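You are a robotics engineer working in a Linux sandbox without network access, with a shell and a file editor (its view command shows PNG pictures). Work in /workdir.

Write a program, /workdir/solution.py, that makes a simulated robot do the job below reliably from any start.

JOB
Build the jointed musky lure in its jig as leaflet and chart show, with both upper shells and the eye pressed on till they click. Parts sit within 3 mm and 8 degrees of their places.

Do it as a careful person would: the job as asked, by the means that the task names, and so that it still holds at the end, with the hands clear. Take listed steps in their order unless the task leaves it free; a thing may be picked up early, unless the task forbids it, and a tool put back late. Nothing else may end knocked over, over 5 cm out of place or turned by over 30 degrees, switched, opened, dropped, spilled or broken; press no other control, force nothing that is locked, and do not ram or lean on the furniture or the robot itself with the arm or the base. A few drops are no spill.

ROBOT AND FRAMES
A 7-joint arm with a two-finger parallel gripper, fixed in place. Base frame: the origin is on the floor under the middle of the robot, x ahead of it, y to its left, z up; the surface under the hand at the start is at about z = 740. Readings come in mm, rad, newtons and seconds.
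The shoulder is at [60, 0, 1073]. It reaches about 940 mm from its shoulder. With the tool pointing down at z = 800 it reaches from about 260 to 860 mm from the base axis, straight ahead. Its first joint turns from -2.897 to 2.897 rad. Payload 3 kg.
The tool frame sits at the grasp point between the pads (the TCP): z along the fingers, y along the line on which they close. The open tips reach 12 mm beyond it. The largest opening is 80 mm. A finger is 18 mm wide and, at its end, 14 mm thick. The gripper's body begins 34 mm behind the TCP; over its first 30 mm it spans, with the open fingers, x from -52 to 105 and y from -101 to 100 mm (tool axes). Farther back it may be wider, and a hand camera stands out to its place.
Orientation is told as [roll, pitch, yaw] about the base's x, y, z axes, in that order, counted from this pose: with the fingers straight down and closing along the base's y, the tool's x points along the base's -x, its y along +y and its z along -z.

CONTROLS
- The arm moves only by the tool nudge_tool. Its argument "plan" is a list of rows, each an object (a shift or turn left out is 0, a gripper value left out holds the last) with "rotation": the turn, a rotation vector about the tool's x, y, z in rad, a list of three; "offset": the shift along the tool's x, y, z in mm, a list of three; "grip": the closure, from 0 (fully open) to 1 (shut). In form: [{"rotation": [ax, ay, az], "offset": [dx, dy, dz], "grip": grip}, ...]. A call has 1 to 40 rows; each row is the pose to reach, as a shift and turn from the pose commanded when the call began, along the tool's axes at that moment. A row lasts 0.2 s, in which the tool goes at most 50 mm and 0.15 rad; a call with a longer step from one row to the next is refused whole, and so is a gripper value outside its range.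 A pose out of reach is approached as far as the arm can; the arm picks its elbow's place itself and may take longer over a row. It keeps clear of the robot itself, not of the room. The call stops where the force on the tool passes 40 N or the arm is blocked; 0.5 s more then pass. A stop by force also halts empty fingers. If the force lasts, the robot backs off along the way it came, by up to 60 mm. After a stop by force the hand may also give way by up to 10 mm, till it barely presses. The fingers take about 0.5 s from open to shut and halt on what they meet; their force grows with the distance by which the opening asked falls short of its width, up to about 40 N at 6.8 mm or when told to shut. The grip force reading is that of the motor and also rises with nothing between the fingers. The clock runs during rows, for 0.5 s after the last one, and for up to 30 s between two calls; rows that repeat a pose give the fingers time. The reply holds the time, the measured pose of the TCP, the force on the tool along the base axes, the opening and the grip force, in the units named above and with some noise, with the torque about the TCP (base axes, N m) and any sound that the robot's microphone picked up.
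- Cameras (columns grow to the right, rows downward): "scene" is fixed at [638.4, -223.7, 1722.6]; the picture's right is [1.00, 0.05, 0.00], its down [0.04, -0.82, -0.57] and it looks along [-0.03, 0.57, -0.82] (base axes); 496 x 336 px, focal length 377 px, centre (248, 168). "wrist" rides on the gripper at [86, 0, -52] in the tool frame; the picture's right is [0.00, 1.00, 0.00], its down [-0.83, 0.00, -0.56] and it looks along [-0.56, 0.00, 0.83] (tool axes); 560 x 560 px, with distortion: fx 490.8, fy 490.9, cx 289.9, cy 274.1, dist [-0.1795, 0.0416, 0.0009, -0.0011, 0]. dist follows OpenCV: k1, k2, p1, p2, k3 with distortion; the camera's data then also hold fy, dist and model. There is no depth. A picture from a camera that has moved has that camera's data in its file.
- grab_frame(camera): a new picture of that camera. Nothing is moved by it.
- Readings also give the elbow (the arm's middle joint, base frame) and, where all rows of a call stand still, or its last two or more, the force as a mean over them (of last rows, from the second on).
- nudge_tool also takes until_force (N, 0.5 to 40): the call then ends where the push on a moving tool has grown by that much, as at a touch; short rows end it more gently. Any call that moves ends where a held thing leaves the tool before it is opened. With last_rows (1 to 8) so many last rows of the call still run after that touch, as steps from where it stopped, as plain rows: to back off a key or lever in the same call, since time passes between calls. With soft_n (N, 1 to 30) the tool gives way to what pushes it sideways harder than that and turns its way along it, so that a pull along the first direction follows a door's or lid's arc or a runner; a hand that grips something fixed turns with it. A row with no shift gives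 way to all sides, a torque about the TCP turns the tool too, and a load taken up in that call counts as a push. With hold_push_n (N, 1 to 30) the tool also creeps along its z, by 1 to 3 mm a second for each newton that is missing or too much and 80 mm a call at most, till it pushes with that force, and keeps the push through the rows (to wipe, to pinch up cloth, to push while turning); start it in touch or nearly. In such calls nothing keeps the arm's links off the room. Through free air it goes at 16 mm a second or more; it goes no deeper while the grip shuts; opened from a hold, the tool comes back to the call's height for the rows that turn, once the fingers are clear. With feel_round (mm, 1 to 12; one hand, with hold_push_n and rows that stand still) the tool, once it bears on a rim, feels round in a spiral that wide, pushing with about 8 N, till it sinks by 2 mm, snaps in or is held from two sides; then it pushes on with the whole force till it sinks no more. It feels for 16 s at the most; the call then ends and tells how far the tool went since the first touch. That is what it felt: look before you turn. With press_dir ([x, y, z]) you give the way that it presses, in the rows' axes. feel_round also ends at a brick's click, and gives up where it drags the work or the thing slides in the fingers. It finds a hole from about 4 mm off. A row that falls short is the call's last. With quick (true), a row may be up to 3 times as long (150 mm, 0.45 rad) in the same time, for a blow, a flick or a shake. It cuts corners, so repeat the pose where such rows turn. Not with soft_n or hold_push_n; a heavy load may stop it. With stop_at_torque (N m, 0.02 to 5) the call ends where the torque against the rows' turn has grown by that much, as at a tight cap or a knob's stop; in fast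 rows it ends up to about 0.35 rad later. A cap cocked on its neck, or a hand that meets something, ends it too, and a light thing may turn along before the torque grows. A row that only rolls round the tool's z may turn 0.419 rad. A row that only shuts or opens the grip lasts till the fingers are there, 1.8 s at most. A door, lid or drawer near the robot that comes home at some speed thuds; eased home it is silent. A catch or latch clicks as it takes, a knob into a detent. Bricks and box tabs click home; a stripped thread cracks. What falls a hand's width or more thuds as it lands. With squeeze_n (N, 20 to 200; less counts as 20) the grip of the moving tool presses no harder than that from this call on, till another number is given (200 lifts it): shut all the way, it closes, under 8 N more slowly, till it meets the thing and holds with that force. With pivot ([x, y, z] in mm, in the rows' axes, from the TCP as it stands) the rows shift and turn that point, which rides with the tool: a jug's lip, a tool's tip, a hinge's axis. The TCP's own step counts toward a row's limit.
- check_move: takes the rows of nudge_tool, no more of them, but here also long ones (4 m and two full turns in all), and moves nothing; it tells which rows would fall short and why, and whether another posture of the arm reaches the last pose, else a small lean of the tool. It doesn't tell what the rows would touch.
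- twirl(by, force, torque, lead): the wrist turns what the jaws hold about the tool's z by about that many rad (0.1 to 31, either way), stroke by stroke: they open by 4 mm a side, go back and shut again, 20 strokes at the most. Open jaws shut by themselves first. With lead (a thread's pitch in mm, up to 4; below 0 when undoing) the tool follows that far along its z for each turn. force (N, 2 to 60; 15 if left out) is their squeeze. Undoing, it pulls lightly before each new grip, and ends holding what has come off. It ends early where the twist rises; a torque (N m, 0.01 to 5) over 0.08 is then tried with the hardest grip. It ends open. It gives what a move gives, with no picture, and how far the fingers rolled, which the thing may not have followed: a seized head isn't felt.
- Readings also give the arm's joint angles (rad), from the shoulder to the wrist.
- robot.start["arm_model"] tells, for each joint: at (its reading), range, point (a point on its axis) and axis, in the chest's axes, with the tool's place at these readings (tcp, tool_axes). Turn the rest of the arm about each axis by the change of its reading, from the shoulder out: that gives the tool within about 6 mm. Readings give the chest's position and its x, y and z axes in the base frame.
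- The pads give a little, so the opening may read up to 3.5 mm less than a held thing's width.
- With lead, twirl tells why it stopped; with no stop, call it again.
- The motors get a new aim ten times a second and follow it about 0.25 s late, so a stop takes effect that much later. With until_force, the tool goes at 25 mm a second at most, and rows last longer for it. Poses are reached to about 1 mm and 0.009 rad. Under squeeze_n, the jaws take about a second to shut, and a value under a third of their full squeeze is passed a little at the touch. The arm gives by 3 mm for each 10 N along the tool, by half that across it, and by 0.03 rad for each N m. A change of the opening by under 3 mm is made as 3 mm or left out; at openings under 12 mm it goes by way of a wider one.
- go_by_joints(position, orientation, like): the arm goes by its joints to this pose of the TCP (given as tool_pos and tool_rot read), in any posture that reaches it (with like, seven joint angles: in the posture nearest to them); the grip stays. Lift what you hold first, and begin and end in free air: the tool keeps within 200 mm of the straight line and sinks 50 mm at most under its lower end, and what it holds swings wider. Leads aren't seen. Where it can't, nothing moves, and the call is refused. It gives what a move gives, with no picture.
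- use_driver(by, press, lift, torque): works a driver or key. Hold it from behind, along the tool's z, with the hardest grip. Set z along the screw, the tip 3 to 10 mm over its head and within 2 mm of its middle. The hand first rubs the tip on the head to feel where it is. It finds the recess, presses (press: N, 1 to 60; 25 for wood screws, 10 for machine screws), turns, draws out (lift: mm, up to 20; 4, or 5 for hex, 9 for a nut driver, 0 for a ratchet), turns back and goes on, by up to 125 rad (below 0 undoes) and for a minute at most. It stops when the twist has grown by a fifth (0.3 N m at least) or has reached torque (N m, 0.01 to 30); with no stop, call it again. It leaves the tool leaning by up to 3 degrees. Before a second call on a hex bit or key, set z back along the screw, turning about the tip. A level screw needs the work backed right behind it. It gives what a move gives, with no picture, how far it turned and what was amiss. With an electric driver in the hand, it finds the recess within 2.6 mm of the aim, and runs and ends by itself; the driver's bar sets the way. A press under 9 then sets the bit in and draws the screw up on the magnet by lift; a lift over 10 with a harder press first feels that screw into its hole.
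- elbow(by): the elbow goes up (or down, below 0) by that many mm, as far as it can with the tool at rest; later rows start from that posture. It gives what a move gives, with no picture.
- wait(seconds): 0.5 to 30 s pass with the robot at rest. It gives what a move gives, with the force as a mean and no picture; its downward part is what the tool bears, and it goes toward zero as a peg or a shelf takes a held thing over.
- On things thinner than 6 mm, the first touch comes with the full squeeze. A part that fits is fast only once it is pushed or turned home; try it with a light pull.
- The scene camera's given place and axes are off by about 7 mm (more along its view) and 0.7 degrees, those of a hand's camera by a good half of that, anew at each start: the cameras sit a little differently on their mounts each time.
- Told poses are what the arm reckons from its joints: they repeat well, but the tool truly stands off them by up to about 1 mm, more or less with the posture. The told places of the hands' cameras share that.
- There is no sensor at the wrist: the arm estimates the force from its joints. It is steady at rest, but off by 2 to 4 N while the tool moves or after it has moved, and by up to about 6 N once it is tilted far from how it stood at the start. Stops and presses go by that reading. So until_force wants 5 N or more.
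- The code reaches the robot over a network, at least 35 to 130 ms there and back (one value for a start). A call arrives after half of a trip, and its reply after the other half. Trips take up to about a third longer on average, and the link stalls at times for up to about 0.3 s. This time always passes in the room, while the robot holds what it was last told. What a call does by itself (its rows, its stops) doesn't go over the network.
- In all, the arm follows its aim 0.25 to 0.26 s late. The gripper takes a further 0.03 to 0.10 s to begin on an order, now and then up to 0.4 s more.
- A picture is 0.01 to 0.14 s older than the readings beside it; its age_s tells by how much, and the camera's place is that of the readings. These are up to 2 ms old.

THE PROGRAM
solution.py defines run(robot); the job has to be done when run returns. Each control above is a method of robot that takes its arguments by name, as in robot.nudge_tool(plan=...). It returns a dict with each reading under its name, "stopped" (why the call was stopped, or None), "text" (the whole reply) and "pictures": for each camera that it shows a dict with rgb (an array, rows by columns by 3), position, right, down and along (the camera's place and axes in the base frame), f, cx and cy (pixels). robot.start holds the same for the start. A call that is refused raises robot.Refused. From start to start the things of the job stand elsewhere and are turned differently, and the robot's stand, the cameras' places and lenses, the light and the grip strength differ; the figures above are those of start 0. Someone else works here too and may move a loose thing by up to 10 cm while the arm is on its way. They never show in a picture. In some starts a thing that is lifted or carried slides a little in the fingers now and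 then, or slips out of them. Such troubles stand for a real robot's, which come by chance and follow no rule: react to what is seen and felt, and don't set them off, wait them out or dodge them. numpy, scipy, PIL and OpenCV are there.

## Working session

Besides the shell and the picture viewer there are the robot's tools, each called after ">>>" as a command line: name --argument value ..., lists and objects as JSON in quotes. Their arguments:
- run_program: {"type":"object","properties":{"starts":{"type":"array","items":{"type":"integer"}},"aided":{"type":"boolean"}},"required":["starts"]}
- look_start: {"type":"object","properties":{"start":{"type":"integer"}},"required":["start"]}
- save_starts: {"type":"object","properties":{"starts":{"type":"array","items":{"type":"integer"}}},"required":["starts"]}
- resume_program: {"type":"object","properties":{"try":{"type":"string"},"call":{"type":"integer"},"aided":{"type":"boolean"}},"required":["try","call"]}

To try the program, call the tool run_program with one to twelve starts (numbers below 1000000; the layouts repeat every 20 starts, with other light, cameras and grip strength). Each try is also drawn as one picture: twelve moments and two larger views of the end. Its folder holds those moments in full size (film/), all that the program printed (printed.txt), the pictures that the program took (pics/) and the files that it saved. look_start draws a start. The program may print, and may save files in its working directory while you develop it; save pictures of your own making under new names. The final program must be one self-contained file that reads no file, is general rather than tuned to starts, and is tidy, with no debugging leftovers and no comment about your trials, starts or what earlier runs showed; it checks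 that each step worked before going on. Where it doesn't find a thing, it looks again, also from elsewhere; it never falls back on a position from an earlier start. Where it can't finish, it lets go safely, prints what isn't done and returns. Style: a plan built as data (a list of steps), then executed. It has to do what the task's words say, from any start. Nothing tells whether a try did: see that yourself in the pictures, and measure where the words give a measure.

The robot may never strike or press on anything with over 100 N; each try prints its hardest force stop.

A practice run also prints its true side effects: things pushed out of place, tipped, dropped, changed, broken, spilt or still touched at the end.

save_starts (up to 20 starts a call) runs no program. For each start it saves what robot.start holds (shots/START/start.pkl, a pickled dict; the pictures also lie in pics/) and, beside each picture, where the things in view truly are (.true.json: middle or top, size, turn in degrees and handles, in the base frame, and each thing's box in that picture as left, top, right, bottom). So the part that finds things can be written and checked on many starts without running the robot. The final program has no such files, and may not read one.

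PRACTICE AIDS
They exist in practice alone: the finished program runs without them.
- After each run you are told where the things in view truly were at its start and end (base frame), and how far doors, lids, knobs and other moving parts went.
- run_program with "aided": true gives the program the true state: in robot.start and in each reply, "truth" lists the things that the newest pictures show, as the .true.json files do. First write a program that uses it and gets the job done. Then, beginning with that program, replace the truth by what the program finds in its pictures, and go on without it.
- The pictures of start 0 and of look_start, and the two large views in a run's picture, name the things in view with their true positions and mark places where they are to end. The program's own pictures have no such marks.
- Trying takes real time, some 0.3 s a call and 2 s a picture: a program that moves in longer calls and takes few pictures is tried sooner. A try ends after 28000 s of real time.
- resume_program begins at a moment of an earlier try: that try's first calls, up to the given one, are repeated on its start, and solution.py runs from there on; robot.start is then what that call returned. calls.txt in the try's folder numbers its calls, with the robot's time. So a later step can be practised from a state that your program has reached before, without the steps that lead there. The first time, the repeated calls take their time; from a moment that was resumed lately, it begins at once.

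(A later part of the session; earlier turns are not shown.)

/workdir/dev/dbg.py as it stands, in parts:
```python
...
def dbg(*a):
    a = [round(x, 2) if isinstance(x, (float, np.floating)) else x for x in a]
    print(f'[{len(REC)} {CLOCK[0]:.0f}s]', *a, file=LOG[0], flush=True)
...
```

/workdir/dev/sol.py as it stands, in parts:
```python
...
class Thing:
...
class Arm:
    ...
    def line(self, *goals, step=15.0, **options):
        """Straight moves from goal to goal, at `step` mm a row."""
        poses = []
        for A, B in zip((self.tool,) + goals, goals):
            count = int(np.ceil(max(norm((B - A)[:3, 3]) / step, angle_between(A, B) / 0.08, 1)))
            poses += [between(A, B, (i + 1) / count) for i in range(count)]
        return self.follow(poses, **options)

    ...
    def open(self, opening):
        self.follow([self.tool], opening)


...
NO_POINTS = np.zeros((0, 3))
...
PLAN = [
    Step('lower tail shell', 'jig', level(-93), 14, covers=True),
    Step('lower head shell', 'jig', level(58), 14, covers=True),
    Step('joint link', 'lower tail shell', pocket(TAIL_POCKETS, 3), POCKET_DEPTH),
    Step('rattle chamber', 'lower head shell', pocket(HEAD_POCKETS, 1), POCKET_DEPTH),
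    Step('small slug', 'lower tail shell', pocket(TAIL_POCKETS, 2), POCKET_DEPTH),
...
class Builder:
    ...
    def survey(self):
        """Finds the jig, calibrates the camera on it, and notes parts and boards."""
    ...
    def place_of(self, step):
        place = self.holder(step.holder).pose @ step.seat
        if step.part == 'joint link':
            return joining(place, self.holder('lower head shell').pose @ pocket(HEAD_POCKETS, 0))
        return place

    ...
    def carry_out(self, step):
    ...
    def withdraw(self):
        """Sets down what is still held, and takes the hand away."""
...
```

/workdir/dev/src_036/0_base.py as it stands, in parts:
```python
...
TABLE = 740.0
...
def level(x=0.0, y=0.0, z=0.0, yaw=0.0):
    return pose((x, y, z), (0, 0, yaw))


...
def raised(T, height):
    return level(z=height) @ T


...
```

```bash
cd /workdir; cat src/3_trace.py; cat dev/t79.py; cat dev/off.py
```

```text
# ---------------------------------------------------------------- finding a part that has fallen

def tint(view, part, table_colour, known):
    """A picture of how well each pixel's colour speaks for the part; little where a known thing explains it."""
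    red, blue = np.moveaxis(chroma(view.image) - table_colour, -1, 0)
    if 'shell' in part:
        match = blue < -0.42
    elif part == 'rattle chamber':
        match = red > 0.9
    elif part == 'diving lip' or 'slug' in part:
        match = (red + blue > 0.18) & (red - blue < 0.35)
    else:
        match = (blue < -0.45) & (red > 0.1)
    wood = [b for t in known for b in t.bodies()[:1] if t.name == 'jig' or 'lower' in t.name]
    rest = [b for t in known for b in t.bodies()[t.name == 'jig' or 'lower' in t.name:]]
    likely = match * (0.3 + 0.7 * view.cover(rest, 1))
    if 'shell' in part:
        likely = np.maximum(likely, (red > 0.24) * (0.3 + 0.7 * view.cover(wood + rest, 1)))
    likely = np.where(view.cover(), likely, 0.3)
    return cv2.GaussianBlur(likely.astype(np.float32), (0, 0), 2)


def scattered(rng, count, shift, turn):
    poses = np.tile(np.eye(4), (count, 1, 1))
    poses[1:, :3, :3] = Rotation.from_rotvec(rng.normal(0, turn, (count - 1, 3))).as_matrix()
    poses[1:, :3, 3] = rng.normal(0, shift, (count - 1, 3))
    return poses


def right_way_up(part, T):
    return T @ FLIPS[part] if part in FLIPS and T[2, 2] < 0 else T


def nearest_rest(thing):
    """The axis that points up when a part rests on the end or side that is nearest to the table."""
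    x, y, z = thing.pose[2, :3]
    if abs(z) > 0.7 or 'shell' in thing.name:
        return np.array([0, 0, np.sign(z)])
    side = np.array([x, y * (thing.name != 'diving lip'), 0])
    return side / (norm(side) + 1e-9)


def laid(thing, up):
    """The pose of a part that is turned about its middle till its axis `up` points up, and put on the table."""
    T = thing.pose.copy()
    T[:3, :3] = Rotation.align_vectors([[0, 0, 1]], [T[:3, :3] @ up])[0].as_matrix() @ T[:3, :3]
    T[:3, 3] += apply(thing.pose - T, thing.shape.middle)
    return raised(T, TABLE - apply(T, np.vstack(thing.shape.bodies))[:, 2].min())


class Hunt:
    """A random search, in several views, for a part that may lie in any way near an expected pose."""

    def __init__(self, views, part, table_colour, known):
        self.views, self.part, self.rng = views, part, np.random.default_rng(0)
        self.masks = [v.cover() for v in views]
        self.tints = [tint(v, part, table_colour, known) for v in views]
        self.paints = [((chroma(v.image) - table_colour)[..., 1] < -0.42).astype(np.float32) for v in views]
        self.origin, relief = SHOULDER[:2] - 1100, np.zeros((1100, 1100), np.float32)
        for body in sorted((b for t in known for b in t.bodies()), key=lambda b: b[:, 2].max()):
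            corners = ((body[:, :2] - self.origin) / 2).round().astype(np.int32)
            cv2.fillConvexPoly(relief, cv2.convexHull(corners), float(body[:, 2].max() - TABLE))
        self.relief = cv2.erode(relief, disc(1)), cv2.dilate(relief, disc(3))
        core = SHAPES['barrel' if part in WIRES else part]
        self.centred = pose(-core.middle)
        self.shape = core.at(self.centred)
        corners = np.vstack(self.shape.bodies)
        self.size = norm(corners, axis=1).max()
        self.corners = self.rng.permutation(corners)[:24]
        self.inside = corners[self.rng.integers(len(corners), size=(24, 2))].mean(1) * 0.9

    def colour(self, poses):
        """How well the colours suit each pose; nothing where the part would be buried or would float."""
        points = self.inside @ poses[:, :3, :3].transpose(0, 2, 1) + poses[:, None, :3, 3]
        corners = self.corners @ poses[:, :3, :3].transpose(0, 2, 1) + poses[:, None, :3, 3]
        buried = (poses[:, 2, 3] < self.ground(poses[:, :3, 3], 0) - 4) | (points[..., 2].min(1) < TABLE - 1)
        floats = (np.hstack([corners, points])[..., 2] - self.ground(np.hstack([corners, points]), 1)).min(1) > 5
        return ~buried * ~floats * np.mean([lookup(t, v.project(points)).mean(1) for v, t in zip(self.views, self.tints)], 0)

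    def ground(self, points, widened):
        return TABLE + lookup(self.relief[widened], (points[..., :2] - self.origin) / 2, cv2.INTER_NEAREST)

    def edges(self, shape, poses, blur=0):
        return np.mean([best_of(v, shape, poses, m, blur, 2.5 * EDGE) for v, m in zip(self.views, self.masks)], 0)

    def seeds(self, expected, count=30000):
        if 'shell' in self.part:
            poses = expected @ inv(self.centred) @ scattered(self.rng, count, 30, [0.3, 0.2, 0.35])
            poses[::6] = poses[::6] @ pose(turn=(PI, 0, 0))
        else:
            poses = scattered(self.rng, count, 0, 2)
            poses[:, :2, 3] = expected[:2, 3] + self.rng.normal(0, 55, (count, 2))
        poses[:, 2, 3] = TABLE + self.rng.uniform(2, 45, count)
        poses = poses[np.argsort(-self.colour(poses))]
        if 'shell' in self.part:
            poses = np.vstack([[expected @ inv(self.centred)], poses[:5000]])
            poses = poses[np.argsort(-self.score(poses, 4))]
        return poses

    def score(self, poses, blur):
        enough = 0.2 if self.part == 'diving lip' else 0.6
        return np.minimum(self.colour(poses), enough) ** 0.5 * self.edges(self.shape, poses, blur)

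    def narrow(self, seeds, shake):
        """Shakes the seeds less and less, and keeps fewer and fewer of them."""
        for shift in np.geomspace(shake, 0.5, 9):
            best = []
            for seed in seeds:
                poses = seed @ scattered(self.rng, min(600, 8000 // len(seeds)), shift, min(0.4, 1.8 * shift / self.size))
                scores = self.score(poses, min(4, int(shift)))
                best.append((scores.max(), poses[scores.argmax()]))
            seeds = [T for _, T in sorted(best, key=itemgetter(0))[int(0.4 * len(best)):]]
        return seeds

    def with_wire(self, barrel):
        """The hanger or link to which a barrel belongs."""
        offset = level(19 * (self.part == 'joint link'))
        rest = HANGER_WIRE if self.part == 'wire hanger' else wire(7, 31) + cylinder(BARREL).at(level(38))
        fans = [barrel @ level(yaw=yaw) @ pose((0, 0, 8)) @ scattered(self.rng, 150, 0.4, 0.1) @ pose((0, 0, -8))
                for yaw in ALL_ROUND]
        return np.vstack(fans)[np.argmax(np.concatenate([self.edges(rest.two_sided(), fan) for fan in fans]))] @ offset

    def refine(self, T):
        shape, middle = SHAPES[self.part], pose(SHAPES[self.part].middle)

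        def moved(x):
            return T @ middle @ pose(x[:3], x[3:]) @ inv(middle)

        sights = [(v, m, shape, lambda x, v: inv(v.camera) @ moved(x)) for v, m in zip(self.views, self.masks)]
        x, quality, _ = fit(sights, [2, 2, 2, 0.15, 0.15, 0.15], (5, 3, 2, 1.5))
        return Thing(self.part, right_way_up(self.part, moved(x)), quality)

    def merit(self, thing):
        """The fit's quality, less for wrong colours, for few views of it, and for the wrong face up."""
        core = thing.pose @ level(-19 * (self.part == 'joint link')) @ inv(self.centred)
        merit = thing.quality - max(0, 0.25 - self.colour(core[None])[0]) + 0.05 * (self.part == 'diving lip')
        merit -= 0.2 * max(0, len(self.views) - 1 - len(facing(self.views, core, 4)))
        if self.part == 'glass eye' or 'shell' in self.part:
            upright = thing.pose[2, 2] > 0
            face = apply(core, self.inside if 'shell' in self.part else [[0, 0, 5.2 if upright else -5.2]])
            painted = np.mean([lookup(p, v.project(face)).mean() for v, p in zip(self.views, self.paints)])
            thing.painted = painted  #dbg
            merit -= 0.25 * ((painted > 0.42) != (upright == ('upper' in self.part)))
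        return float(merit)

    def settle(self, seeds):
        """The part as it lies near the seeds; squarely on the table, where that suits the pictures about as well."""
        found = self.narrow(seeds, 1.5 + self.size / 10)
        if self.part == 'diving lip':
            found += self.narrow([right_way_up(self.part, found[-1] @ self.centred) @ inv(self.centred)] * 12, 3)
        if 'shell' in self.part:
            found += [self.narrow([found[-1] @ pose(turn=turn)] * 3, 7)[-1] for turn in PI * np.eye(3)]
        else:
            found += self.narrow(found[-1] @ scattered(self.rng, 120, 0.5, 2), 1.5)
        if self.part == 'glass eye':
            found += [T @ pose((0, 0, -1), (PI, 0, 0)) for T in found]
        poses = [self.with_wire(T @ self.centred) if self.part in WIRES else T @ self.centred for T in found]
        best = max((self.refine(T) for T in poses), key=self.merit)
        for up in ([0, 0, 1], nearest_rest(best)):
            guess = laid(best, up)
            resting = best_fit(self.views, [(self.part, guess)], 3, 0.1 * (self.part not in ROUND_PARTS or up[2] == 0), count=4)
            close = angle_between(guess, best.pose) < 0.07 and norm(apply(guess - best.pose, best.shape.middle)) < 2
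            if close or self.merit(resting) > self.merit(best) - 0.05:
                return resting
        return best

    def find(self, expected):
        """Tries the likeliest places one after the other; None if the part is at none of them."""
        seeds, things = self.seeds(expected), [best_fit(self.views, [(self.part, expected)], 3, 0.1, count=4)]
        while len(things) < 6 and len(seeds) and not any(self.merit(t) > SURE for t in things):
            here = norm(seeds[:, :2, 3] - seeds[0, :2, 3], axis=1) < 10 + self.size / 2
            things.append(self.settle(seeds[here][:60]))
            seeds = seeds[~here]
        best = max(things, key=self.merit)
        self.tried = things  #dbg
        return best if self.merit(best) > CLEAR + 0.04 else None


from off import *
import sol
run='035_start3018'
b=ubuilder(run); views=b.sweep(*ARCS[0]); b.colour=table_chroma(views)
b.built=find_jig(Chart(views,b.colour),views); jig=b.built[0]; b.calibrate(jig,facing(views,jig.pose,3))
pickle.dump((b.arm.rig.correction,jig.pose,b.colour),open('c3018.pkl','wb')); print(b.arm.rig.correction[:3,3],jig.quality)
V=lambda n,w=80: View(upic(run,n),b.arm.rig,w)
head=best_fit([V(312)],[('upper head shell',level(694,209,TABLE,np.radians(-43)))],8,.1); print(head.pose[:2,3],head.quality)
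ims=[]
for ns,c,exp in (((296,298,300,302),305,level(762,232,TABLE,-1)),((314,316,318,321),324,level(781,184,TABLE,-1)),((329,331,333,335),338,level(781,184,TABLE,-1))):
    vs=[V(n) for n in ns]; t=Hunt(vs,'upper tail shell',b.colour,[jig,head]).find(exp)
    v=V(c,56); s=best_fit([v],[(t.name,t.pose)],3,0)
    print(t.pose[:3,3],np.degrees(tilt_of(t.pose)),np.degrees(yaw_of(t.pose)),t.quality,'close',s.quality,(s.pose-t.pose)[:3,3],np.degrees(coordinates(v.tool)[3:]))
    ims+=[cv2.resize(draw(vs[0],[(t.shape,t.pose)],s=2),(400,400)),cv2.resize(draw(v,[(t.shape,s.pose)],s=2),(400,400))]
show(ims[::2]+ims[1::2],3)
"""offline helpers"""
import sys,pickle,json,glob,os,time; sys.path.insert(0,'/workdir/dev')
os.system(f'cd /workdir; cat src/[0-9]*.py > /tmp/sol{os.getpid()}.py; mv /tmp/sol{os.getpid()}.py dev/sol.py')
from sol import *
from mk import sheet, ld
np.set_printoptions(suppress=True,precision=2,linewidth=200)
def told(p):
    A=np.array([p['right'],p['down'],p['along']],float).T
    u,_,vt=np.linalg.svd(A); T=np.eye(4); T[:3,:3]=u@vt; T[:3,3]=p['position']; return T
M0=np.eye(4); M0[:3,:3]=np.array([[0,1,0],[-.827,0,-.5622],[-.5622,0,.827]]).T; M0[:3,3]=[86.6,0,-52.3]
x15=pickle.load(open('/workdir/dev/cal15.pkl','rb')); C15=pose(x15[6:9],x15[9:12])
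def mkview(p,corr=np.eye(4),w=None):
    r=Rig(); r.told=M0; r.correction=corr
    return View(p,r,p.get('w',80) if w is None else w)
def draw(v,items,s=2,pad=25,mask=None,crop=True,gap=3):
    im=cv2.resize(np.clip(v.image*1.25,0,255).astype(np.uint8),None,fx=s,fy=s,interpolation=cv2.INTER_CUBIC); al=[]
    mask=v.cover() if mask is None else mask
    for sh,T in items:
        P,_=v.outline(sh,inv(v.camera)@T,mask,gap); px=v.project(apply(T,P)); al.append(px)
        for p in ((px+.5)*s-.5).round().astype(int): cv2.circle(im,tuple(map(int,p)),0 if s<3 else 1,(0,255,255),-1)
    al=np.vstack(al) if al else []
    if crop and len(al):
        lo=(np.clip(al.min(0)-pad,0,559)*s).astype(int); hi=(np.clip(al.max(0)+pad,0,559)*s).astype(int); im=im[lo[1]:hi[1],lo[0]:hi[0]]
    return im[::-1,::-1].copy()
NAME={'small ballast slug':'small slug','large ballast slug':'large slug','slotted block':'block'}
def tpose(t):
    n=NAME.get(t['name'],t['name']); T=level(*t['centre'][:2],t['foot_top_z'][0],np.radians(t['yaw']))
    if n=='wire hanger': T=T@level(-12.3)
    return n,T

def load_rec(run):
    """list of (name, kwargs, reply) with rgb put back"""
    out=[]; f=open(f'{run}/rec.pkl','rb')
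    while True:
        try: out.append(pickle.load(f))
        except (EOFError,pickle.UnpicklingError): break
    pics=sorted(glob.glob(f'{run}/pics/*_wrist.png')); k=0
    for n,kw,L in out:
        if 'wrist' in (L.get('pictures') or {}):
            if k<len(pics): L['pictures']['wrist']['path']=pics[k]
            k+=1
    return out
def rgb(p):
    if 'rgb' not in p: p['rgb']=cv2.imread(p['path'])[...,::-1].copy()
    return p
class Replay:
    """plays back a recorded run, as long as the calls are the same"""
    class Refused(Exception): pass
    def __init__(s,run):
        s.rec=load_rec(run); s.i=0; s.start=s.rec[0][2]; rgb(s.start['pictures']['wrist'])
    def __getattr__(s,n):
        def call(**k):
            s.i+=1; m,_,L=s.rec[s.i]; assert m==n,(s.i,m,n)
            if 'wrist' in (L.get('pictures') or {}) and n=='grab_frame': rgb(L['pictures']['wrist'])
            return L
        return call
import sol as _sol
_sol.dbg=lambda *a: None; _sol.dbg_move=lambda *a: None; _sol.dbg_truth=lambda *a: ""; _sol.dbg_hunt=lambda *a: None
class Run:
    """views of a recorded run, with its calibration"""
    def __init__(s,name):
        s.dir=f'/workdir/runs/{name}'; s.rec=load_rec(s.dir); f=f'{s.dir}/rig.pkl'
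        if not os.path.exists(f):
            b=Builder(Replay(s.dir)); b.survey(); pickle.dump((b.arm.rig.told,b.arm.rig.correction,b.arm.bias,b.colour,b.built[0].pose),open(f,'wb'))
        s.rig=Rig(); s.rig.told,s.rig.correction,s.bias,s.colour,s.jig=pickle.load(open(f,'rb'))
    def view(s,i):
        w=[L['gripper_width'] for n,k,L in s.rec[:i+1] if 'gripper_width' in L][-1]
        return View(rgb(s.rec[i][2]['pictures']['wrist']),s.rig,w)
    def truth(s,i,name):
        return [tpose(t)[1] for t in s.rec[i][2]['truth'] if tpose(t)[0]==name]
def show(ims,cols):
    if os.path.exists('/workdir/dev/a.png'): os.remove('/workdir/dev/a.png')
    sheet(ims,'/workdir/dev/a.png',cols)

def upic(run,n):
    """a picture of an unaided run"""
    p=json.load(open(f'/workdir/runs/{run}/pics/{n:03d}_wrist.json')); p['rgb']=cv2.imread(f'/workdir/runs/{run}/pics/{n:03d}_wrist.png')[...,::-1].copy(); return p
def unums(run):
    return sorted(int(os.path.basename(f)[:3]) for f in glob.glob(f'/workdir/runs/{run}/pics/*_wrist.png'))
def ubuilder(run):
    """a Builder whose moves do nothing and whose pictures come in order from an unaided run"""
    nums=unums(run)[1:]
    b=Builder.__new__(Builder)
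    class A:
        rig=Rig(); tool=np.eye(4); bias=np.zeros(3); opening=80
        def snap(s):
            n=nums.pop(0); b.last=n; v=View(upic(run,n),s.rig,80); s.tool=v.tool; return v
        def learn_mount(s): pass
    b.arm=A(); b.arm.rig.told=M0; b.middle=0.8
    b.colour=b.chart=None; b.built=[]; b.loose=[]; b.walls=NO_POINTS; b.held=None; b.lost=None; b.lip_in_block=True
    b.travel=lambda *a,**k: None
    return b
```

```bash
cd /workdir; cat runs/035_start3018/printed.txt; wc -l runs/035_start3018/calls.txt; sed -n 280,330p runs/035_start3018/calls.txt | cut -c1-260; cat dev/exp9.py; cat dev/dbg.py
```

```text
Trying again: the lower head shell is not where it was.
Trying again: the part has slipped from the fingers.
Trying again: the upper tail shell is not in the fingers.
Trying again: the upper tail shell is not where it was.
Trying again: the upper tail shell is not where it was.
Trying again: the upper tail shell is not where it was.
Trying again: the upper tail shell is not where it was.
Trying again: the upper tail shell is not where it was.
Trying again: the upper tail shell is not where it was.
Trying again: the upper tail shell is not where it was.
Trying again: the upper tail shell is not where it was.
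Trying again: the upper tail shell is not where it was.
Trying again: the upper tail shell is not where it was.
Trying again: the upper tail shell is not in the fingers.
Trying again: the upper tail shell is not in the fingers.
Trying again: the upper tail shell is not in the fingers.
Trying again: the upper tail shell is not where it was.
Trying again: the upper tail shell is not in the fingers.
Trying again: there was no room to take the upper tail shell.
Stopped: the upper tail shell is not to be seen. Not done: upper tail shell, upper head shell, glass eye.
555 runs/035_start3018/calls.txt
280 515.9 s nudge_tool
281 516.0 s grab_frame
282 546.1 s nudge_tool
283 546.3 s grab_frame
284 547.8 s nudge_tool
285 552.2 s nudge_tool
286 552.4 s grab_frame
287 556.7 s nudge_tool
288 556.9 s grab_frame
289 561.0 s nudge_tool
290 561.1 s grab_frame
291 563.8 s nudge_tool
292 563.9 s grab_frame
293 568.8 s nudge_tool
294 569.0 s grab_frame
295 595.7 s nudge_tool
296 595.8 s grab_frame
297 597.3 s nudge_tool
298 601.8 s nudge_tool
299 601.9 s grab_frame
300 606.3 s nudge_tool
301 606.5 s grab_frame
302 610.5 s nudge_tool
303 610.7 s grab_frame
304 613.3 s nudge_tool
305 613.5 s grab_frame
306 618.4 s nudge_tool
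307 618.5 s grab_frame
308 647.1 s nudge_tool
309 647.3 s grab_frame
310 648.8 s nudge_tool
311 653.3 s nudge_tool
312 653.4 s grab_frame
313 657.9 s nudge_tool
314 658.1 s grab_frame
315 662.2 s nudge_tool
316 662.3 s grab_frame
317 665.0 s nudge_tool
318 665.2 s grab_frame
319 670.1 s nudge_tool
320 670.2 s grab_frame
321 703.5 s nudge_tool
322 703.6 s grab_frame
323 705.1 s nudge_tool
324 709.6 s nudge_tool
325 709.7 s grab_frame
326 714.2 s nudge_tool
327 714.4 s grab_frame
328 718.5 s nudge_tool
329 718.6 s grab_frame
330 721.3 s nudge_tool


# ---- development only: resumed after a pop; presses on as the job would
def run(robot):
    b = Builder.__new__(Builder); b.arm = arm = Arm(robot)
    head, tail = level(568, 387.5, 752, -PI / 4), level(462, 494, 752, -PI / 4)
    b.built = [Thing('jig', head @ level(-58)), Thing('tabs', head @ level(-58)), Thing('upper tail shell', tail @ level(z=SEAM), step=PLAN[11]),
               Thing('upper head shell', head @ level(z=SEAM), step=PLAN[12]), Thing('glass eye', head @ level(z=SEAM) @ level(*EYE_SEAT), step=PLAN[13])]
    b.loose, b.walls, b.held, b.clicks = [], NO_POINTS, None, 0
    arm.pops = 1
    take = arm.take
    def loud(reply):
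        take(reply); print(np.round(arm.tool[:3, 3], 1), reply.get('heard'), (reply.get('stopped') or '')[:60])
    arm.take = loud
    try: b.press_home()
    except Unfinished as e: print(e)
    arm.take = take
    b.overview(head[:3, 3], 220)


# ---- development only
import pickle, time
np.set_printoptions(suppress=True, precision=2, linewidth=250)
LOG = [None]; REC = []; CLOCK = [0, 0]
def dbg(*a):
    a = [round(x, 2) if isinstance(x, (float, np.floating)) else x for x in a]
    print(f'[{len(REC)} {CLOCK[0]:.0f}s]', *a, file=LOG[0], flush=True)
STD = ('clock','tool_pos','tool_rot','ft_force','moment','gripper_width','grip_force','joint angles','elbow','chest position','chest axes','stops so far','mean force')
def dbg_move(arm, goal):
    L = arm.reply; CLOCK[0] = L['clock']
    extra = [l[:150] for l in L['text'].split('\n') if l.split(':')[0] not in STD and not l.startswith(('joints allow', 'truth'))]
    dbg('    mv', arm.tool[:3, 3].round(1), 'err', (arm.tool - goal)[:3, 3].round(1), 'F', L['ft_force'], 'w', L['gripper_width'], 'q', L['joint angles'][2], L['joint angles'][6], *extra)
TRUTH = [None]
def dbg_truth(name, T):
    name = {'small slug': 'small ballast slug', 'large slug': 'large ballast slug'}.get(name, name)
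    c = [t for t in TRUTH[0] or [] if t['name'] == name]
    if not c: return ''
    p = apply(T, [12.3 if name == 'wire hanger' else 0, 0, 0])
    if tilt_of(T) > 0.1: p = apply(T, [12.3, 0, 8] if name == 'wire hanger' else SHAPES[name.replace(' ballast', '')].middle)
    t = min(c, key=lambda t: norm(p[:2] - t['centre'][:2]))
    return f"| true {(p - t['centre'])[:2].round(1)} dz {p[2] - t['foot_top_z'][0]:.1f} dyaw {np.degrees(wrap(yaw_of(T) - np.radians(t['yaw']))):.0f} tilt {t['tilt']}"
def dbg_hunt(part, guess, n, known):
    with open('hunts.pkl', 'ab') as f: pickle.dump((part, guess, n, len(REC), [(t.name, t.pose) for t in known]), f)
class Recorder:
    def __init__(s, r): s.r = r; s.start = r.start; s.Refused = r.Refused; s.f = open('rec.pkl', 'wb'); s.save('start', {}, r.start)
    def save(s, n, k, L):
        L = dict(L); TRUTH[0] = L.get('truth') or (None if L.get('pictures') else TRUTH[0])
        if 'pictures' in L: L['pictures'] = {c: {a: b for a, b in p.items() if a != 'rgb'} for c, p in L['pictures'].items()}
        pickle.dump((n, k, L), s.f); s.f.flush()
    def __getattr__(s, n):
        def call(**k):
            L = getattr(s.r, n)(**k); REC.append(1); s.save(n, k, L); return L
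        return call
_run = globals().get('run')
def run(robot):
    LOG[0] = open('log.txt', 'w')
    globals().get('dev_run', _run)(Recorder(robot))
_survey = Builder.survey
def _saving_survey(b):
    _survey(b); pickle.dump((b.arm.rig.told, b.arm.rig.correction, b.arm.bias, b.colour, b.built[0].pose), open('rig.pkl', 'wb'))
Builder.survey = _saving_survey
```

```bash
cd /workdir; cat src/2_fit.py; cat src/4_arm.py
```

```text
# ---------------------------------------------------------------- pictures and outline fitting

EDGE_CHANNELS = np.array([[1.0, 0.0, 0.15], [-1.0, -0.7, 0.25], [0.0, 0.7, 0.1]], np.float32)
EDGE = 0.02           # the contrast at which an edge counts half
CORRELATED = 4.0      # so many points along an edge tell as much as one free measurement


def finger_bodies(opening):
    """Both fingers, as convex bodies in the tool frame."""
    y = opening / 2
    pad = box(-9.5, 9.5, y - 0.5, y + 14.5, -6, 12.5)
    shank = np.vstack([rectangle(-10, 10, y + 6, y + 15, -3), rectangle(-12, 12, y + 6, y + 48, -36)])
    return [body * [1, side, 1] for body in (pad, shank) for side in (1, -1)]


class Rig:
    """The hand camera's pose in the tool frame: as told, and the correction to that."""
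    told = np.eye(4)
    correction = np.eye(4)


def told_camera(picture):
    T = pose(picture['position'])
    T[:3, :3] = Rotation.from_matrix(np.array([picture['right'], picture['down'], picture['along']]).T).as_matrix()
    return T


class View:
    """A picture of the hand camera."""

    def __init__(self, picture, rig, opening):
        self.told, self.rig, self.opening = told_camera(picture), rig, opening
        self.focal = np.array([picture['f'], picture.get('fy', picture['f'])])
        self.centre = np.array([picture['cx'], picture['cy']])
        self.dist = np.array(picture.get('dist', np.zeros(5)), float)
        self.image = cv2.GaussianBlur(picture['rgb'].astype(np.float32), (0, 0), 0.8)
        self.light = cv2.GaussianBlur(self.image.mean(2), (0, 0), 8)[..., None] + 25
        self.size = np.array(self.image.shape[1::-1])

    @property
    def camera(self):
        return self.told @ self.rig.correction

    @property
    def tool(self):
        return self.told @ inv(self.rig.told)

    def pixels(self, points):
        """Projects points that are given in the camera's frame."""
        depth = np.maximum(points[..., 2], 5)
        x, y = points[..., 0] / depth, points[..., 1] / depth
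        r = np.minimum(x * x + y * y, 1.5)
        k1, k2, p1, p2 = self.dist[:4]
        gain = 1 + r * (k1 + r * k2)
        return np.stack([x * gain + 2 * p1 * x * y + p2 * (r + 2 * x * x),
                         y * gain + p1 * (r + 2 * y * y) + 2 * p2 * x * y], -1) * self.focal + self.centre

    def project(self, points):
        return self.pixels(apply(inv(self.camera), points))

    def cover(self, bodies=(), margin=3):
        """A mask of the picture without its border, the fingers and the given bodies."""
        mask = np.zeros(self.size[::-1], np.uint8)
        for body in [apply(self.tool, f) for f in finger_bodies(self.opening)] + list(bodies):
            local = apply(inv(self.camera), body)
            if local[:, 2].min() > 5:
                rim = np.vstack(self.along(local, silhouette(local), 25)[:1] + (local,))
                cv2.fillConvexPoly(mask, cv2.convexHull(self.pixels(rim).round().astype(np.int32)), 1)
        mask[[0, -1]] = mask[:, [0, -1]] = 1
        return 1 - cv2.dilate(mask, np.ones((2 * margin + 1,) * 2, np.uint8))

    def along(self, local, order, gap):
        """Evenly spaced points on a chain of vertices, with the chain's direction."""
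        chain = local[order]
        flat = chain[:, :2] / np.maximum(chain[:, 2:], 5) * self.focal
        run = np.r_[0, np.cumsum(norm(np.diff(flat, axis=0), axis=1) + 1e-6)]
        count = int(np.clip(run[-1] / gap, 1, 600))
        at = (np.arange(count) + 0.5) * run[-1] / count
        i = np.searchsorted(run, at) - 1
        step = chain[i + 1] - chain[i]
        return chain[i] + step * ((at - run[i]) / (run[i + 1] - run[i]))[:, None], step

    def outline(self, shape, to_camera, mask, gap):
        """Points and tangents (in the shape's frame) on those edges of a shape that show."""
        eye = inv(to_camera)[:3, 3]
        bodies, lines = shape.bodies, shape.lines if eye[2] > 8 else shape.below
        if shape.faces and abs(self.camera[2] @ to_camera[:, 0]) > 0.6 and abs(eye[0]) > 0.45 * norm(eye):
            bodies, lines = [], [shape.faces[int(eye[0] < 0)]]
        bodies = [apply(to_camera, body) for body in bodies]
        chains = [self.along(body, silhouette(body), gap) for body in bodies if body[:, 2].max() > 30]
        chains += [self.along(apply(to_camera, line), np.arange(len(line)), gap) for line in lines]
        if not chains:
            return np.zeros((0, 3)), np.zeros((0, 3))
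        points, tangents = (np.vstack(c) for c in zip(*chains))
        seen = (points[:, 2] > 30) & (lookup(mask, self.pixels(points), cv2.INTER_NEAREST) > 0)
        tangents = tangents[seen] / (norm(tangents[seen], axis=1, keepdims=True) + 1e-9)
        return apply(inv(to_camera), points[seen]), tangents @ to_camera[:3, :3]

    def normals(self, points, tangents):
        at = self.pixels(points)
        along = self.pixels(points + 0.1 * tangents) - at
        return at, along[..., ::-1] * [1, -1] / (norm(along, axis=-1, keepdims=True) + 1e-9)

    def contrast(self, at, normal, blur=0.0):
        """How strong an edge crosses the normals at these pixels, whatever the brightness there."""
        dx, dy = (lookup(s, at) for s in slopes(self, blur))
        return norm(dx * normal[..., :1] + dy * normal[..., 1:], axis=-1)


@lru_cache(8)
def slopes(view, blur):
    image = cv2.transform(cv2.GaussianBlur(view.image, (0, 0), blur) if blur else view.image, EDGE_CHANNELS.T)
    return [cv2.Sobel(image, -1, *d, scale=np.hypot(1.2, blur) / 8) / view.light for d in ((1, 0), (0, 1))]


def lookup(image, at, mode=cv2.INTER_LINEAR):
    """Samples an image at an array of pixels; zero outside."""
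    flat = np.clip(at, -9, 9999).reshape(-1, 2).astype(np.float32)
    count = len(flat)
    grid = np.vstack([flat, np.zeros((512 - count % 512, 2), np.float32)]).reshape(-1, 512, 2)
    values = cv2.remap(image, grid, None, mode).reshape((-1,) + image.shape[2:])
    return values[:count].reshape(at.shape[:-1] + image.shape[2:])


def silhouette(local):
    flat = 1000 * local[:, :2] / np.maximum(local[:, 2:], 5)
    order = cv2.convexHull(flat.astype(np.float32), returnPoints=False).ravel()
    return np.r_[order, order[0]]


def clear_edge(contrast, edge=EDGE):
    """From 0 for grain to 1 for a plain edge."""
    return contrast ** 2 / (contrast ** 2 + edge ** 2)


def best_of(view, shape, poses, mask, blur=0.0, edge=EDGE):
    """Scores poses of a shape, which lie near the first, by the edges under its outline."""
    to_camera = inv(view.camera) @ np.asarray(poses)
    points, tangents = view.outline(shape, to_camera[0], mask, 4 + 2 * blur)
    if len(points) < 4:
        return np.zeros(len(poses))
    turn = to_camera[:, :3, :3].transpose(0, 2, 1)
    at, normal = view.normals(points @ turn + to_camera[:, None, :3, 3], tangents @ turn)
    return (clear_edge(view.contrast(at, normal, blur), edge) * lookup(mask, at, cv2.INTER_NEAREST)).mean(1)


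def fit(sights, spread, radii=(4, 2.5, 1.5), gap=3.5):
    """Fits parameters, which start at 0 with the given spread, so that outlines meet edges.

    A sight is a view, its mask, a shape, and a function of parameters and view that
    gives the shape's pose in the camera's frame. Returns the parameters, the share
    of the outlines that lies on edges, and the number of points.
    """
    spread = np.asarray(spread, float)
    x = np.zeros(len(spread))
    for radius in radii:
        reach = np.arange(-radius - 0.5, radius + 0.6, 0.5)
        matches = []
        for view, mask, shape, to_camera in sights:
            T = to_camera(x, view)
            points, tangents = view.outline(shape, T, mask, gap)
            at, normal = view.normals(apply(T, points), tangents @ T[:3, :3].T)
            side = normal[:, None, ::-1] * [1, -1]
            line = at[:, None] + normal[:, None] * reach[:, None]
            profile = sum(view.contrast(line + k * side, normal[:, None]) for k in (-1, 1)) / 2
            before, here, after = profile[:, :-2], profile[:, 1:-1], profile[:, 2:]
            merit = clear_edge(here) * ((here >= before) & (here > after)) * np.exp(-(reach[1:-1] / radius) ** 2)
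            k = np.arange(len(at)), merit.argmax(1)
            shift = reach[1:-1][k[1]] + 0.25 * (before[k] - after[k]) / np.minimum(before[k] - 2 * here[k] + after[k], -1e-9)
            weight = clear_edge(here[k]) * (merit[k] > 0)
            matches.append((view, points, at + normal * np.clip(shift, -radius, radius)[:, None], normal, weight, to_camera))

        def misses(x):
            return [((v.pixels(apply(f(x, v), p)) - q) * n).sum(1) for v, p, q, n, _, f in matches]

        weight = np.concatenate([m[4] for m in matches])
        scale = max(0.5, radius / 3)
        for _ in range(3):
            miss = np.concatenate(misses(x))
            slope = np.array([np.concatenate(misses(x + d)) - miss for d in np.diag(spread / 100)]).T * 100
            w = weight / (scale ** 2 + miss ** 2) / CORRELATED
            x = x - spread * np.linalg.solve(slope.T * w @ slope + np.eye(len(x)), slope.T @ (w * miss) + x / spread)
    zoom = np.concatenate([v.focal[0] / apply(f(x, v), p)[:, 2] for v, p, *_, f in matches])
    miss = np.concatenate(misses(x)) / np.maximum(1, 0.3 * zoom)
    return x, float(np.mean(weight / (1 + miss ** 4))) if len(miss) else 0.0, len(miss)


def track(views, shape, guess, shift=6.0, turn=0.1, hidden=()):
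    """Finds a shape that may have slid and turned on the level; returns its pose and the fit's quality.

    `shift` is how far it may be off: one number, or one for each of its x and y.
    """
    masks = [v.cover(hidden) for v in views]
    zoom = max(v.focal[0] / norm(v.camera[:3, 3] - guess[:3, 3]) for v in views)
    size = max(norm(p[:, :2], axis=1).max() for p in shape.bodies + shape.lines)
    T, spans = level(*guess[:3, 3], yaw_of(guess)), np.r_[np.broadcast_to(shift, 2), turn * size]
    lean = inv(T) @ guess
    spread = np.where(spans > 0, [2, 2, 2 / size], 1e-6)
    while spans.max() * zoom > 3:
        step = max(spans.max() / 4, 2 / zoom)
        xs, ys, turns = (step * steps_within(span / step) for span in spans)
        poses = T @ levels(xs, ys, turns / size)
        scores = sum(best_of(v, shape, poses @ lean, m, round(step * zoom / 2.5)) for v, m in zip(views, masks))
        T, spans = poses[np.argmax(scores)], np.minimum(spans, 0.8 * step)

    def moved(x):
        return T @ level(x[0], x[1], 0, x[2]) @ lean

    radii = np.array([4, 2.5, 1.5]) * max(1, 0.3 * zoom)
    x, quality, count = fit([(v, m, shape, lambda x, v: inv(v.camera) @ moved(x)) for v, m in zip(views, masks)],
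                            spread, radii)
    return moved(x), quality * min(1.0, count / 25)


def steps_within(limit):
    """0, 1, -1, 2, -2 ... up to the limit."""
    return np.array(sorted(range(-int(round(limit)), int(round(limit)) + 1), key=abs), float)


def levels(xs, ys, yaws):
    x, y, yaw = (a.ravel() for a in np.meshgrid(xs, ys, yaws))
    poses = np.tile(np.eye(4), (len(x), 1, 1))
    poses[:, 0, 0] = poses[:, 1, 1] = np.cos(yaw)
    poses[:, 1, 0], poses[:, 0, 1] = np.sin(yaw), -np.sin(yaw)
    poses[:, 0, 3], poses[:, 1, 3] = x, y
    return poses


# ---------------------------------------------------------------- the arm

FINGERS_DOWN = np.diag([-1.0, 1.0, -1.0])
TIP = 12.0                        # how far the fingertips reach beyond the TCP
WRIST_MIDDLE, WRIST_SPAN = 0.78, 2.75   # the hand's yaw, less its bearing, that the last joint allows
STRETCH_LIMIT = 714.0             # from the shoulder to the wrist
GIVE = np.array([0.15, 0.15, 0.3])      # mm for each newton, with the fingers down
PADS_GIVE = 1.8


class Trouble(Exception):
    """A move or a check went wrong, and the step has to be taken up again."""


def tool_pose(position, yaw, pitch=0.0, roll=0.0):
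    """The camera looks along `yaw`; a positive pitch lifts the camera's side of the hand."""
    T = pose(position)
    T[:3, :3] = Rotation.from_euler('xyz', [roll, pitch, yaw]).as_matrix() @ FINGERS_DOWN
    return T


def coordinates(T):
    """Bearing, radius, height, roll, pitch and wrist turn: moves are even in these."""
    roll, pitch, yaw = Rotation.from_matrix(T[:3, :3] @ FINGERS_DOWN).as_euler('xyz')
    azimuth = bearing(T[:3, 3])
    return np.array([azimuth, norm(T[:2, 3] - SHOULDER[:2]), T[2, 3], roll, pitch, wrap(yaw - azimuth, WRIST_MIDDLE)])


def from_coordinates(c):
    return tool_pose(polar(*c[:3]), c[0] + c[5], c[4], c[3])


def stretch(T):
    to_flange = T[:3, 3] - 207 * T[:3, 2] - SHOULDER
    along = to_flange @ T[:3, 2]
    return np.hypot(along, norm(to_flange - along * T[:3, 2]) - 88)


def strain(T):
    """The cost of a tool pose near the arm's limits; infinite beyond them."""
    if stretch(T) > STRETCH_LIMIT or norm(T[:2, 3]) < 290 or T[2, 2] > 0:
        return np.inf
    roll, pitch, twist = coordinates(T)[3:]
    if abs(twist - WRIST_MIDDLE) > WRIST_SPAN or abs(roll) > 0.6 or pitch < -0.62 or (pitch > 0.75 and abs(twist) > 1.7):
        return np.inf
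    twist = abs(twist - WRIST_MIDDLE)
    return max(0, stretch(T) - 700) / 10 + 0.2 * twist + max(0, twist - 2.1)


def between(A, B, share):
    turn = Rotation.from_matrix(B[:3, :3] @ A[:3, :3].T).as_rotvec()
    T = pose(turn=share * turn) @ A
    T[:3, 3] = A[:3, 3] + share * (B[:3, 3] - A[:3, 3])
    return T


def angle_between(A, B):
    return Rotation.from_matrix(B[:3, :3] @ A[:3, :3].T).magnitude()


class Arm:
    def __init__(self, robot):
        self.robot, self.rig = robot, Rig()
        self.bias = np.zeros(3)
        self.pairs = []
        self.clicks = 0       # the clicks heard, less those that a pop has undone
        self.pops = 0
        self.take(robot.start)
        self.rig.told = inv(self.tool) @ told_camera(robot.start['pictures']['wrist'])

    def take(self, reply):
        roll, pitch, yaw = reply['tool_rot']
        self.reply, self.opening = reply, reply['gripper_width']
        self.tool = tool_pose(reply['tool_pos'] + self.bias, yaw, pitch, roll)
        heard = str(reply.get('heard', ''))
        self.clicks += heard.count('snap') + heard.count('click') - heard.count('pop')
        self.pops += heard.count('pop')

    @property
    def down(self):
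        """The way down, in the tool's axes."""
        return (-self.tool[2, :3]).tolist()

    def snap(self):
        view = View(self.robot.grab_frame(camera='wrist')['pictures']['wrist'], self.rig, self.opening)
        dbg('    snap', (view.tool - self.tool)[:3, 3].round(1))  #dbg
        self.pairs.append((pose(-self.bias) @ self.tool, view.told))
        self.tool = view.tool
        return view

    def learn_mount(self):
        """Sorts the gap between the tool's readings and the camera's into mount and bias."""
        readings, cameras = (np.array(a) for a in zip(*self.pairs))
        rows = np.concatenate([readings[:, :3, :3], np.tile(np.eye(3), (len(readings), 1, 1))], 2).reshape(-1, 6)
        gaps = (cameras - readings)[:, :3, 3].ravel()
        x = np.linalg.lstsq(np.vstack([rows, 0.2 * np.eye(6)[3:]]), np.r_[gaps, 0, 0, 0], rcond=None)[0]
        self.rig.told = pose(x[:3], Rotation.from_matrix((inv(readings) @ cameras)[:, :3, :3]).mean().as_rotvec())
        self.bias = x[3:]

    def follow(self, poses, opening=None, **options):
        """Runs through the poses, one a row; False if something stopped the tool."""
        for start in range(0, len(poses), 40):
            plan = [{'offset': T[:3, 3].tolist(), 'rotation': Rotation.from_matrix(T[:3, :3]).as_rotvec().tolist()}
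                    for T in inv(self.tool) @ np.array(poses[start:start + 40])]
            if opening is not None:
                plan[0]['grip'] = float(np.clip(1 - opening / 80, 0, 1))
            self.take(self.robot.nudge_tool(plan=plan, **options))
            dbg_move(self, poses[min(start + 39, len(poses) - 1)])  #dbg
            if 'left the tool' in str(self.reply['stopped']):
                raise Trouble('the part has slipped from the fingers')
            if self.reply['stopped']:
                return False
        return True

    def line(self, *goals, step=15.0, **options):
        """Straight moves from goal to goal, at `step` mm a row."""
        poses = []
        for A, B in zip((self.tool,) + goals, goals):
            count = int(np.ceil(max(norm((B - A)[:3, 3]) / step, angle_between(A, B) / 0.08, 1)))
            poses += [between(A, B, (i + 1) / count) for i in range(count)]
        return self.follow(poses, **options)

    def route(self, way, step, opening=None):
        """Goes through a list of coordinates at an even pace, starting and ending gently."""
        way = np.array(way)
        change = np.diff(way, axis=0)
        length = norm(np.c_[change[:, 0] * np.maximum(way[1:, 1], way[:-1, 1]), change[:, 1:3]], axis=1)
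        turn = norm(np.c_[change[:, 3:5], change[:, 0] + change[:, 5]], axis=1)
        run = np.r_[0, np.cumsum(np.maximum(length / step, turn / min(0.13, step / 220)) + 1e-6)]
        pace = np.r_[0.3, 0.7, np.ones(max(0, int(np.ceil(run[-1] - 1.85)))), 0.6, 0.25, 0, 0]
        at = np.cumsum(pace) / pace.sum() * run[-1]
        return self.follow([from_coordinates(c) for c in np.array([np.interp(at, run, a) for a in way.T]).T], opening)

    def change_posture(self, goal):
        """Goes by the joints to a pose that the present posture doesn't reach."""
        azimuth, _, _, roll, pitch, twist = coordinates(goal)
        try:
            self.take(self.robot.go_by_joints(position=(goal[:3, 3] - self.bias).tolist(),
                                              orientation=[roll, pitch, wrap(azimuth + twist)],
                                              like=[azimuth, 0.3, 0, 2, 0, 0.8, -twist]))
        except self.robot.Refused:
            raise Trouble('the arm does not get there') from None
        dbg('by joints', self.reply['joint angles'], self.reply['stopped'])  #dbg

    def lift_elbow(self):
        """Brings the elbow back up when it has wandered to the side."""
        elbow = np.array(self.reply['elbow'])
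        if abs(np.sin(bearing(elbow) - bearing(self.tool[:3, 3]))) * norm((elbow - SHOULDER)[:2]) > 130:
            self.take(self.robot.elbow(by=250))
            dbg('elbow', elbow, self.reply['elbow'], self.reply['joint angles'])  #dbg

    def relax(self):
        """Gives way to the force on the tool, so that nothing springs when the fingers open."""
        force = np.array(self.reply['ft_force'])
        if norm(force) > 5:
            self.line(pose(force * GIVE) @ self.tool, step=1.5)

    def open(self, opening):
        self.follow([self.tool], opening)
```

```bash
cd /workdir; sed -n 255,284p runs/035_start3018/calls.txt | cut -c1-200; ls runs/035_start3018/pics | sed -n '1,400p' | grep png | tr '\n' ' ' | cut -c1-3000; cat runs/035_start3018/pics/305_wrist.json | head -50
```

```text
255 421.9 s nudge_tool
256 422.1 s grab_frame
257 459.9 s nudge_tool
258 460.0 s grab_frame
259 464.1 s nudge_tool
260 464.3 s grab_frame
261 467.1 s nudge_tool
262 467.2 s grab_frame
263 472.1 s nudge_tool
264 472.3 s grab_frame
265 488.0 s nudge_tool
266 488.1 s grab_frame
267 489.2 s nudge_tool
268 491.5 s nudge_tool
269 492.5 s nudge_tool
270 493.6 s nudge_tool
271 495.0 s nudge_tool
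272 499.1 s nudge_tool
273 499.2 s grab_frame
274 503.8 s nudge_tool
275 503.9 s grab_frame
276 508.0 s nudge_tool
277 508.1 s grab_frame
278 510.8 s nudge_tool
279 511.0 s grab_frame
280 515.9 s nudge_tool
281 516.0 s grab_frame
282 546.1 s nudge_tool
283 546.3 s grab_frame
284 547.8 s nudge_tool
000_scene.png 000_wrist.png 002_wrist.png 005_wrist.png 007_wrist.png 009_wrist.png 012_wrist.png 014_wrist.png 016_wrist.png 019_wrist.png 022_wrist.png 025_wrist.png 027_wrist.png 030_wrist.png 032_wrist.png 035_wrist.png 037_wrist.png 039_wrist.png 042_wrist.png 045_wrist.png 047_wrist.png 049_wrist.png 052_wrist.png 054_wrist.png 056_wrist.png 059_wrist.png 061_wrist.png 063_wrist.png 066_wrist.png 070_wrist.png 075_wrist.png 081_wrist.png 084_wrist.png 087_wrist.png 090_wrist.png 092_wrist.png 094_wrist.png 097_wrist.png 099_wrist.png 104_wrist.png 108_wrist.png 113_wrist.png 116_wrist.png 120_wrist.png 124_wrist.png 129_wrist.png 132_wrist.png 136_wrist.png 139_wrist.png 145_wrist.png 147_wrist.png 152_wrist.png 155_wrist.png 161_wrist.png 163_wrist.png 167_wrist.png 171_wrist.png 176_wrist.png 178_wrist.png 183_wrist.png 186_wrist.png 192_wrist.png 194_wrist.png 199_wrist.png 202_wrist.png 208_wrist.png 210_wrist.png 214_wrist.png 217_wrist.png 223_wrist.png 225_wrist.png 229_wrist.png 237_wrist.png 241_wrist.png 245_wrist.png 250_wrist.png 252_wrist.png 254_wrist.png 259_wrist.png 262_wrist.png 271_wrist.png 273_wrist.png 275_wrist.png 279_wrist.png 285_wrist.png 287_wrist.png 289_wrist.png 291_wrist.png 293_wrist.png 296_wrist.png 298_wrist.png 300_wrist.png 302_wrist.png 305_wrist.png 312_wrist.png 314_wrist.png 316_wrist.png 318_wrist.png 321_wrist.png 324_wrist.png 327_wrist.png 329_wrist.png 331_wrist.png 333_wrist.png 335_wrist.png 338_wrist.png 341_wrist.png 343_wrist.png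 345_wrist.png 347_wrist.png 349_wrist.png 352_wrist.png 355_wrist.png 357_wrist.png 359_wrist.png 361_wrist.png 363_wrist.png 366_wrist.png 369_wrist.png 371_wrist.png 373_wrist.png 375_wrist.png 377_wrist.png 380_wrist.png 383_wrist.png 385_wrist.png 387_wrist.png 389_wrist.png 391_wrist.png 394_wrist.png 397_wrist.png 399_wrist.png 401_wrist.png 403_wrist.png 405_wrist.png 408_wrist.png 411_wrist.png 413_wrist.png 415_wrist.png 417_wrist.png 419_wrist.png 422_wrist.png 425_wrist.png 427_wrist.png 429_wrist.png 431_wrist.png 433_wrist.png 436_wrist.png 439_wrist.png 441_wrist.png 443_wrist.png 445_wrist.png 447_wrist.png 449_wrist.png 453_wrist.png 455_wrist.png 457_wrist.png 459_wrist.png 461_wrist.png 464_wrist.png 471_wrist.png 473_wrist.png 475_wrist.png 477_wrist.png 479_wrist.png 482_wrist.png 489_wrist.png 491_wrist.png 493_wrist.png 495_wrist.png 497_wrist.png 500_wrist.png 507_wrist.png 509_wrist.png 511_wrist.png 513_wrist.png 515_wrist.png 517_wrist.png 519_wrist.png 523_wrist.png 525_wrist.png 527_wrist.png 529_wrist.png 531_wrist.png 533_wrist.png 540_wrist.png 542_wrist.png 545_wrist.png 547_wrist.png 549_wrist.png 556_wrist.png 558_wrist.png 560_wrist.png 562_wrist.png 564_wrist.png 567_wrist.png 569_wrist.png 571_wrist.png 573_wrist.png 575_wrist.png 
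{"position": [716.5, 349.3, 815.3], "right": [0.9319, 0.3625, 0.0006], "down": [0.1803, -0.465, 0.8667], "along": [0.3145, -0.8076, -0.4987], "f": 490.8, "cx": 289.9, "cy": 274.1, "fy": 490.9, "dist": [-0.1795, 0.0416, 0.0009, -0.0011, 0], "model": "radial", "age_s": 0.04}
```

```bash
cd /workdir; cat > dev/exp10.py <<'EOF'


# ---- development only: resumed with the first DONE steps built and the next part lost near LOST
def dev_run(robot):
    b = Builder.__new__(Builder); b.arm = arm = Arm(robot)
    b.middle, b.colour, b.chart, b.built, b.loose, b.walls, b.held, b.width = MIDDLE, None, None, [], [], NO_POINTS, None, 0.0
    b.source = b.lost = None; b.drags = []; b.lip_in_block = DONE <= 10; b.clicks = 0
    arm.line(raised(arm.tool, 60))
    stock = b.take_stock
    def first_stock(views):
        if len(b.built) == 2:
            for step in PLAN[:DONE]: b.built.append(Thing(step.part, b.place_of(step), step=step))
        return stock(views)
    b.take_stock = first_stock
    wanted = b.wanted; b.wanted = lambda part: 0
    b.survey(); b.wanted = wanted
    if LOST:
        b.loose = [t for t in b.loose if t.part != PLAN[DONE].part]
        b.lost = Thing(PLAN[DONE].part, level(*LOST[:2], TABLE, LOST[2]))
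    try:
        for step in PLAN[DONE:UPTO]:
            dbg('=====', step.part); b.carry_out(step)
    except Exception as e:
        dbg(__import__('traceback').format_exc()); print('Stopped', e)
    b.withdraw()
EOF
python3 - <<'EOF'
import json,numpy as np
p=json.load(open('/workdir/runs/035_start3018/pics/000_scene.json')); e,a=np.array(p['position']),np.array(p['along']); q=e+a*(740-e[2])/a[2]; print(np.arctan2(q[1],q[0]-60))
EOF
grep -n "def bearing" -A3 src/0_base.py; sed -n 244,256p runs/035_start3018/calls.txt; cat build.sh
```

```text
0.980783728290654
70:def bearing(point):
71-    return np.arctan2(point[1] - SHOULDER[1], point[0] - SHOULDER[0])
72-
73-
244 401.1 s nudge_tool
245 403.2 s nudge_tool
246 404.7 s nudge_tool
247 408.4 s nudge_tool
248 408.5 s grab_frame
249 411.6 s nudge_tool
250 411.7 s grab_frame
251 415.0 s nudge_tool
252 415.2 s grab_frame
253 418.5 s nudge_tool
254 418.6 s grab_frame
255 421.9 s nudge_tool
256 422.1 s grab_frame
#!/bin/sh
# ./build.sh [extra files appended for development]
cat src/[0-9]*.py > dev/sol.py
cat dev/sol.py "$@" > solution.py
```

```bash
cd /workdir; cat > dev/k.py <<'EOF'

MIDDLE, DONE, UPTO, LOST = 0.98, 11, 12, (762, 232, -1)
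EOF
./build.sh dev/dbg.py dev/k.py dev/exp10.py; python3 -c "import ast;ast.parse(open('solution.py').read())"
```

```text
(no output)
```

>>> resume_program --try "035_start3018" --call 263 --aided true

```text
start 3018: the program crashed; ended at 472 s after 0 calls; force stops 0; side effects: none; picture: runs/037_start3018/film.png
truly, at the start (base frame, mm): lower head shell middle [112.0, 501.0, 749.0], turned -105.0 degrees; lower tail shell middle [314.0, 692.0, 749.0], turned 121.0 degrees; wire hanger middle [567.0, 464.0, 748.0], turned 131.0 degrees; wire hanger middle [218.0, 746.0, 748.0], turned 36.0 degrees; wire hanger middle [449.0, 664.0, 748.0], turned -43.0 degrees; joint link middle [394.0, 391.0, 748.0], turned -123.0 degrees; large ballast slug middle [490.0, 323.0, 748.0], turned 60.0 degrees; small ballast slug middle [557.0, 291.0, 748.0], turned 44.0 degrees; rattle chamber middle [592.0, 500.0, 748.0], turned -67.0 degrees; diving lip middle [661.0, 457.0, 763.0], turned -54.0 degrees; upper head shell middle [694.0, 209.0, 751.0], turned -43.0 degrees; upper tail shell middle [737.0, 317.0, 749.0], turned -86.0 degrees; glass eye middle [611.0, 117.0, 745.0], turned -160.0 degrees
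truly, at the end (base frame, mm): lower head shell middle [533.0, 423.0, 761.0], turned -45.0 degrees; wire hanger middle [591.0, 365.0, 769.0], turned -45.0 degrees; diving lip middle [543.0, 366.0, 770.0], turned -45.0 degrees; upper head shell middle [693.0, 206.0, 751.0], turned -43.0 degrees; upper tail shell middle [779.0, 186.0, 749.0], turned -69.0 degrees; glass eye middle [611.0, 117.0, 745.0], turned -160.0 degrees; slotted block middle [657.0, 454.0, 747.0], turned -54.0 degrees; lure chart middle [907.0, 512.0, 873.0], turned -51.0 degrees
Traceback (most recent call last):
  File "solution.py", line 2099, in run
    globals().get('dev_run', _run)(Recorder(robot))
    ~~~~~~~~~~~~~~~~~~~~~~~~~~~~~~^^^^^^^^^^^^^^^^^
  File "solution.py", line 2110, in dev_run
    b = Builder.__new__(Builder); b.arm = arm = Arm(robot)
                                                ~~~^^^^^^^
  File "solution.py", line 983, in __init__
    self.rig.told = inv(self.tool) @ told_camera(robot.start['pictures']['wrist'])
                                                 ~~~~~~~~~~~~~~~~~~~~~~~^^^^^^^^^
KeyError: 'wrist'
```

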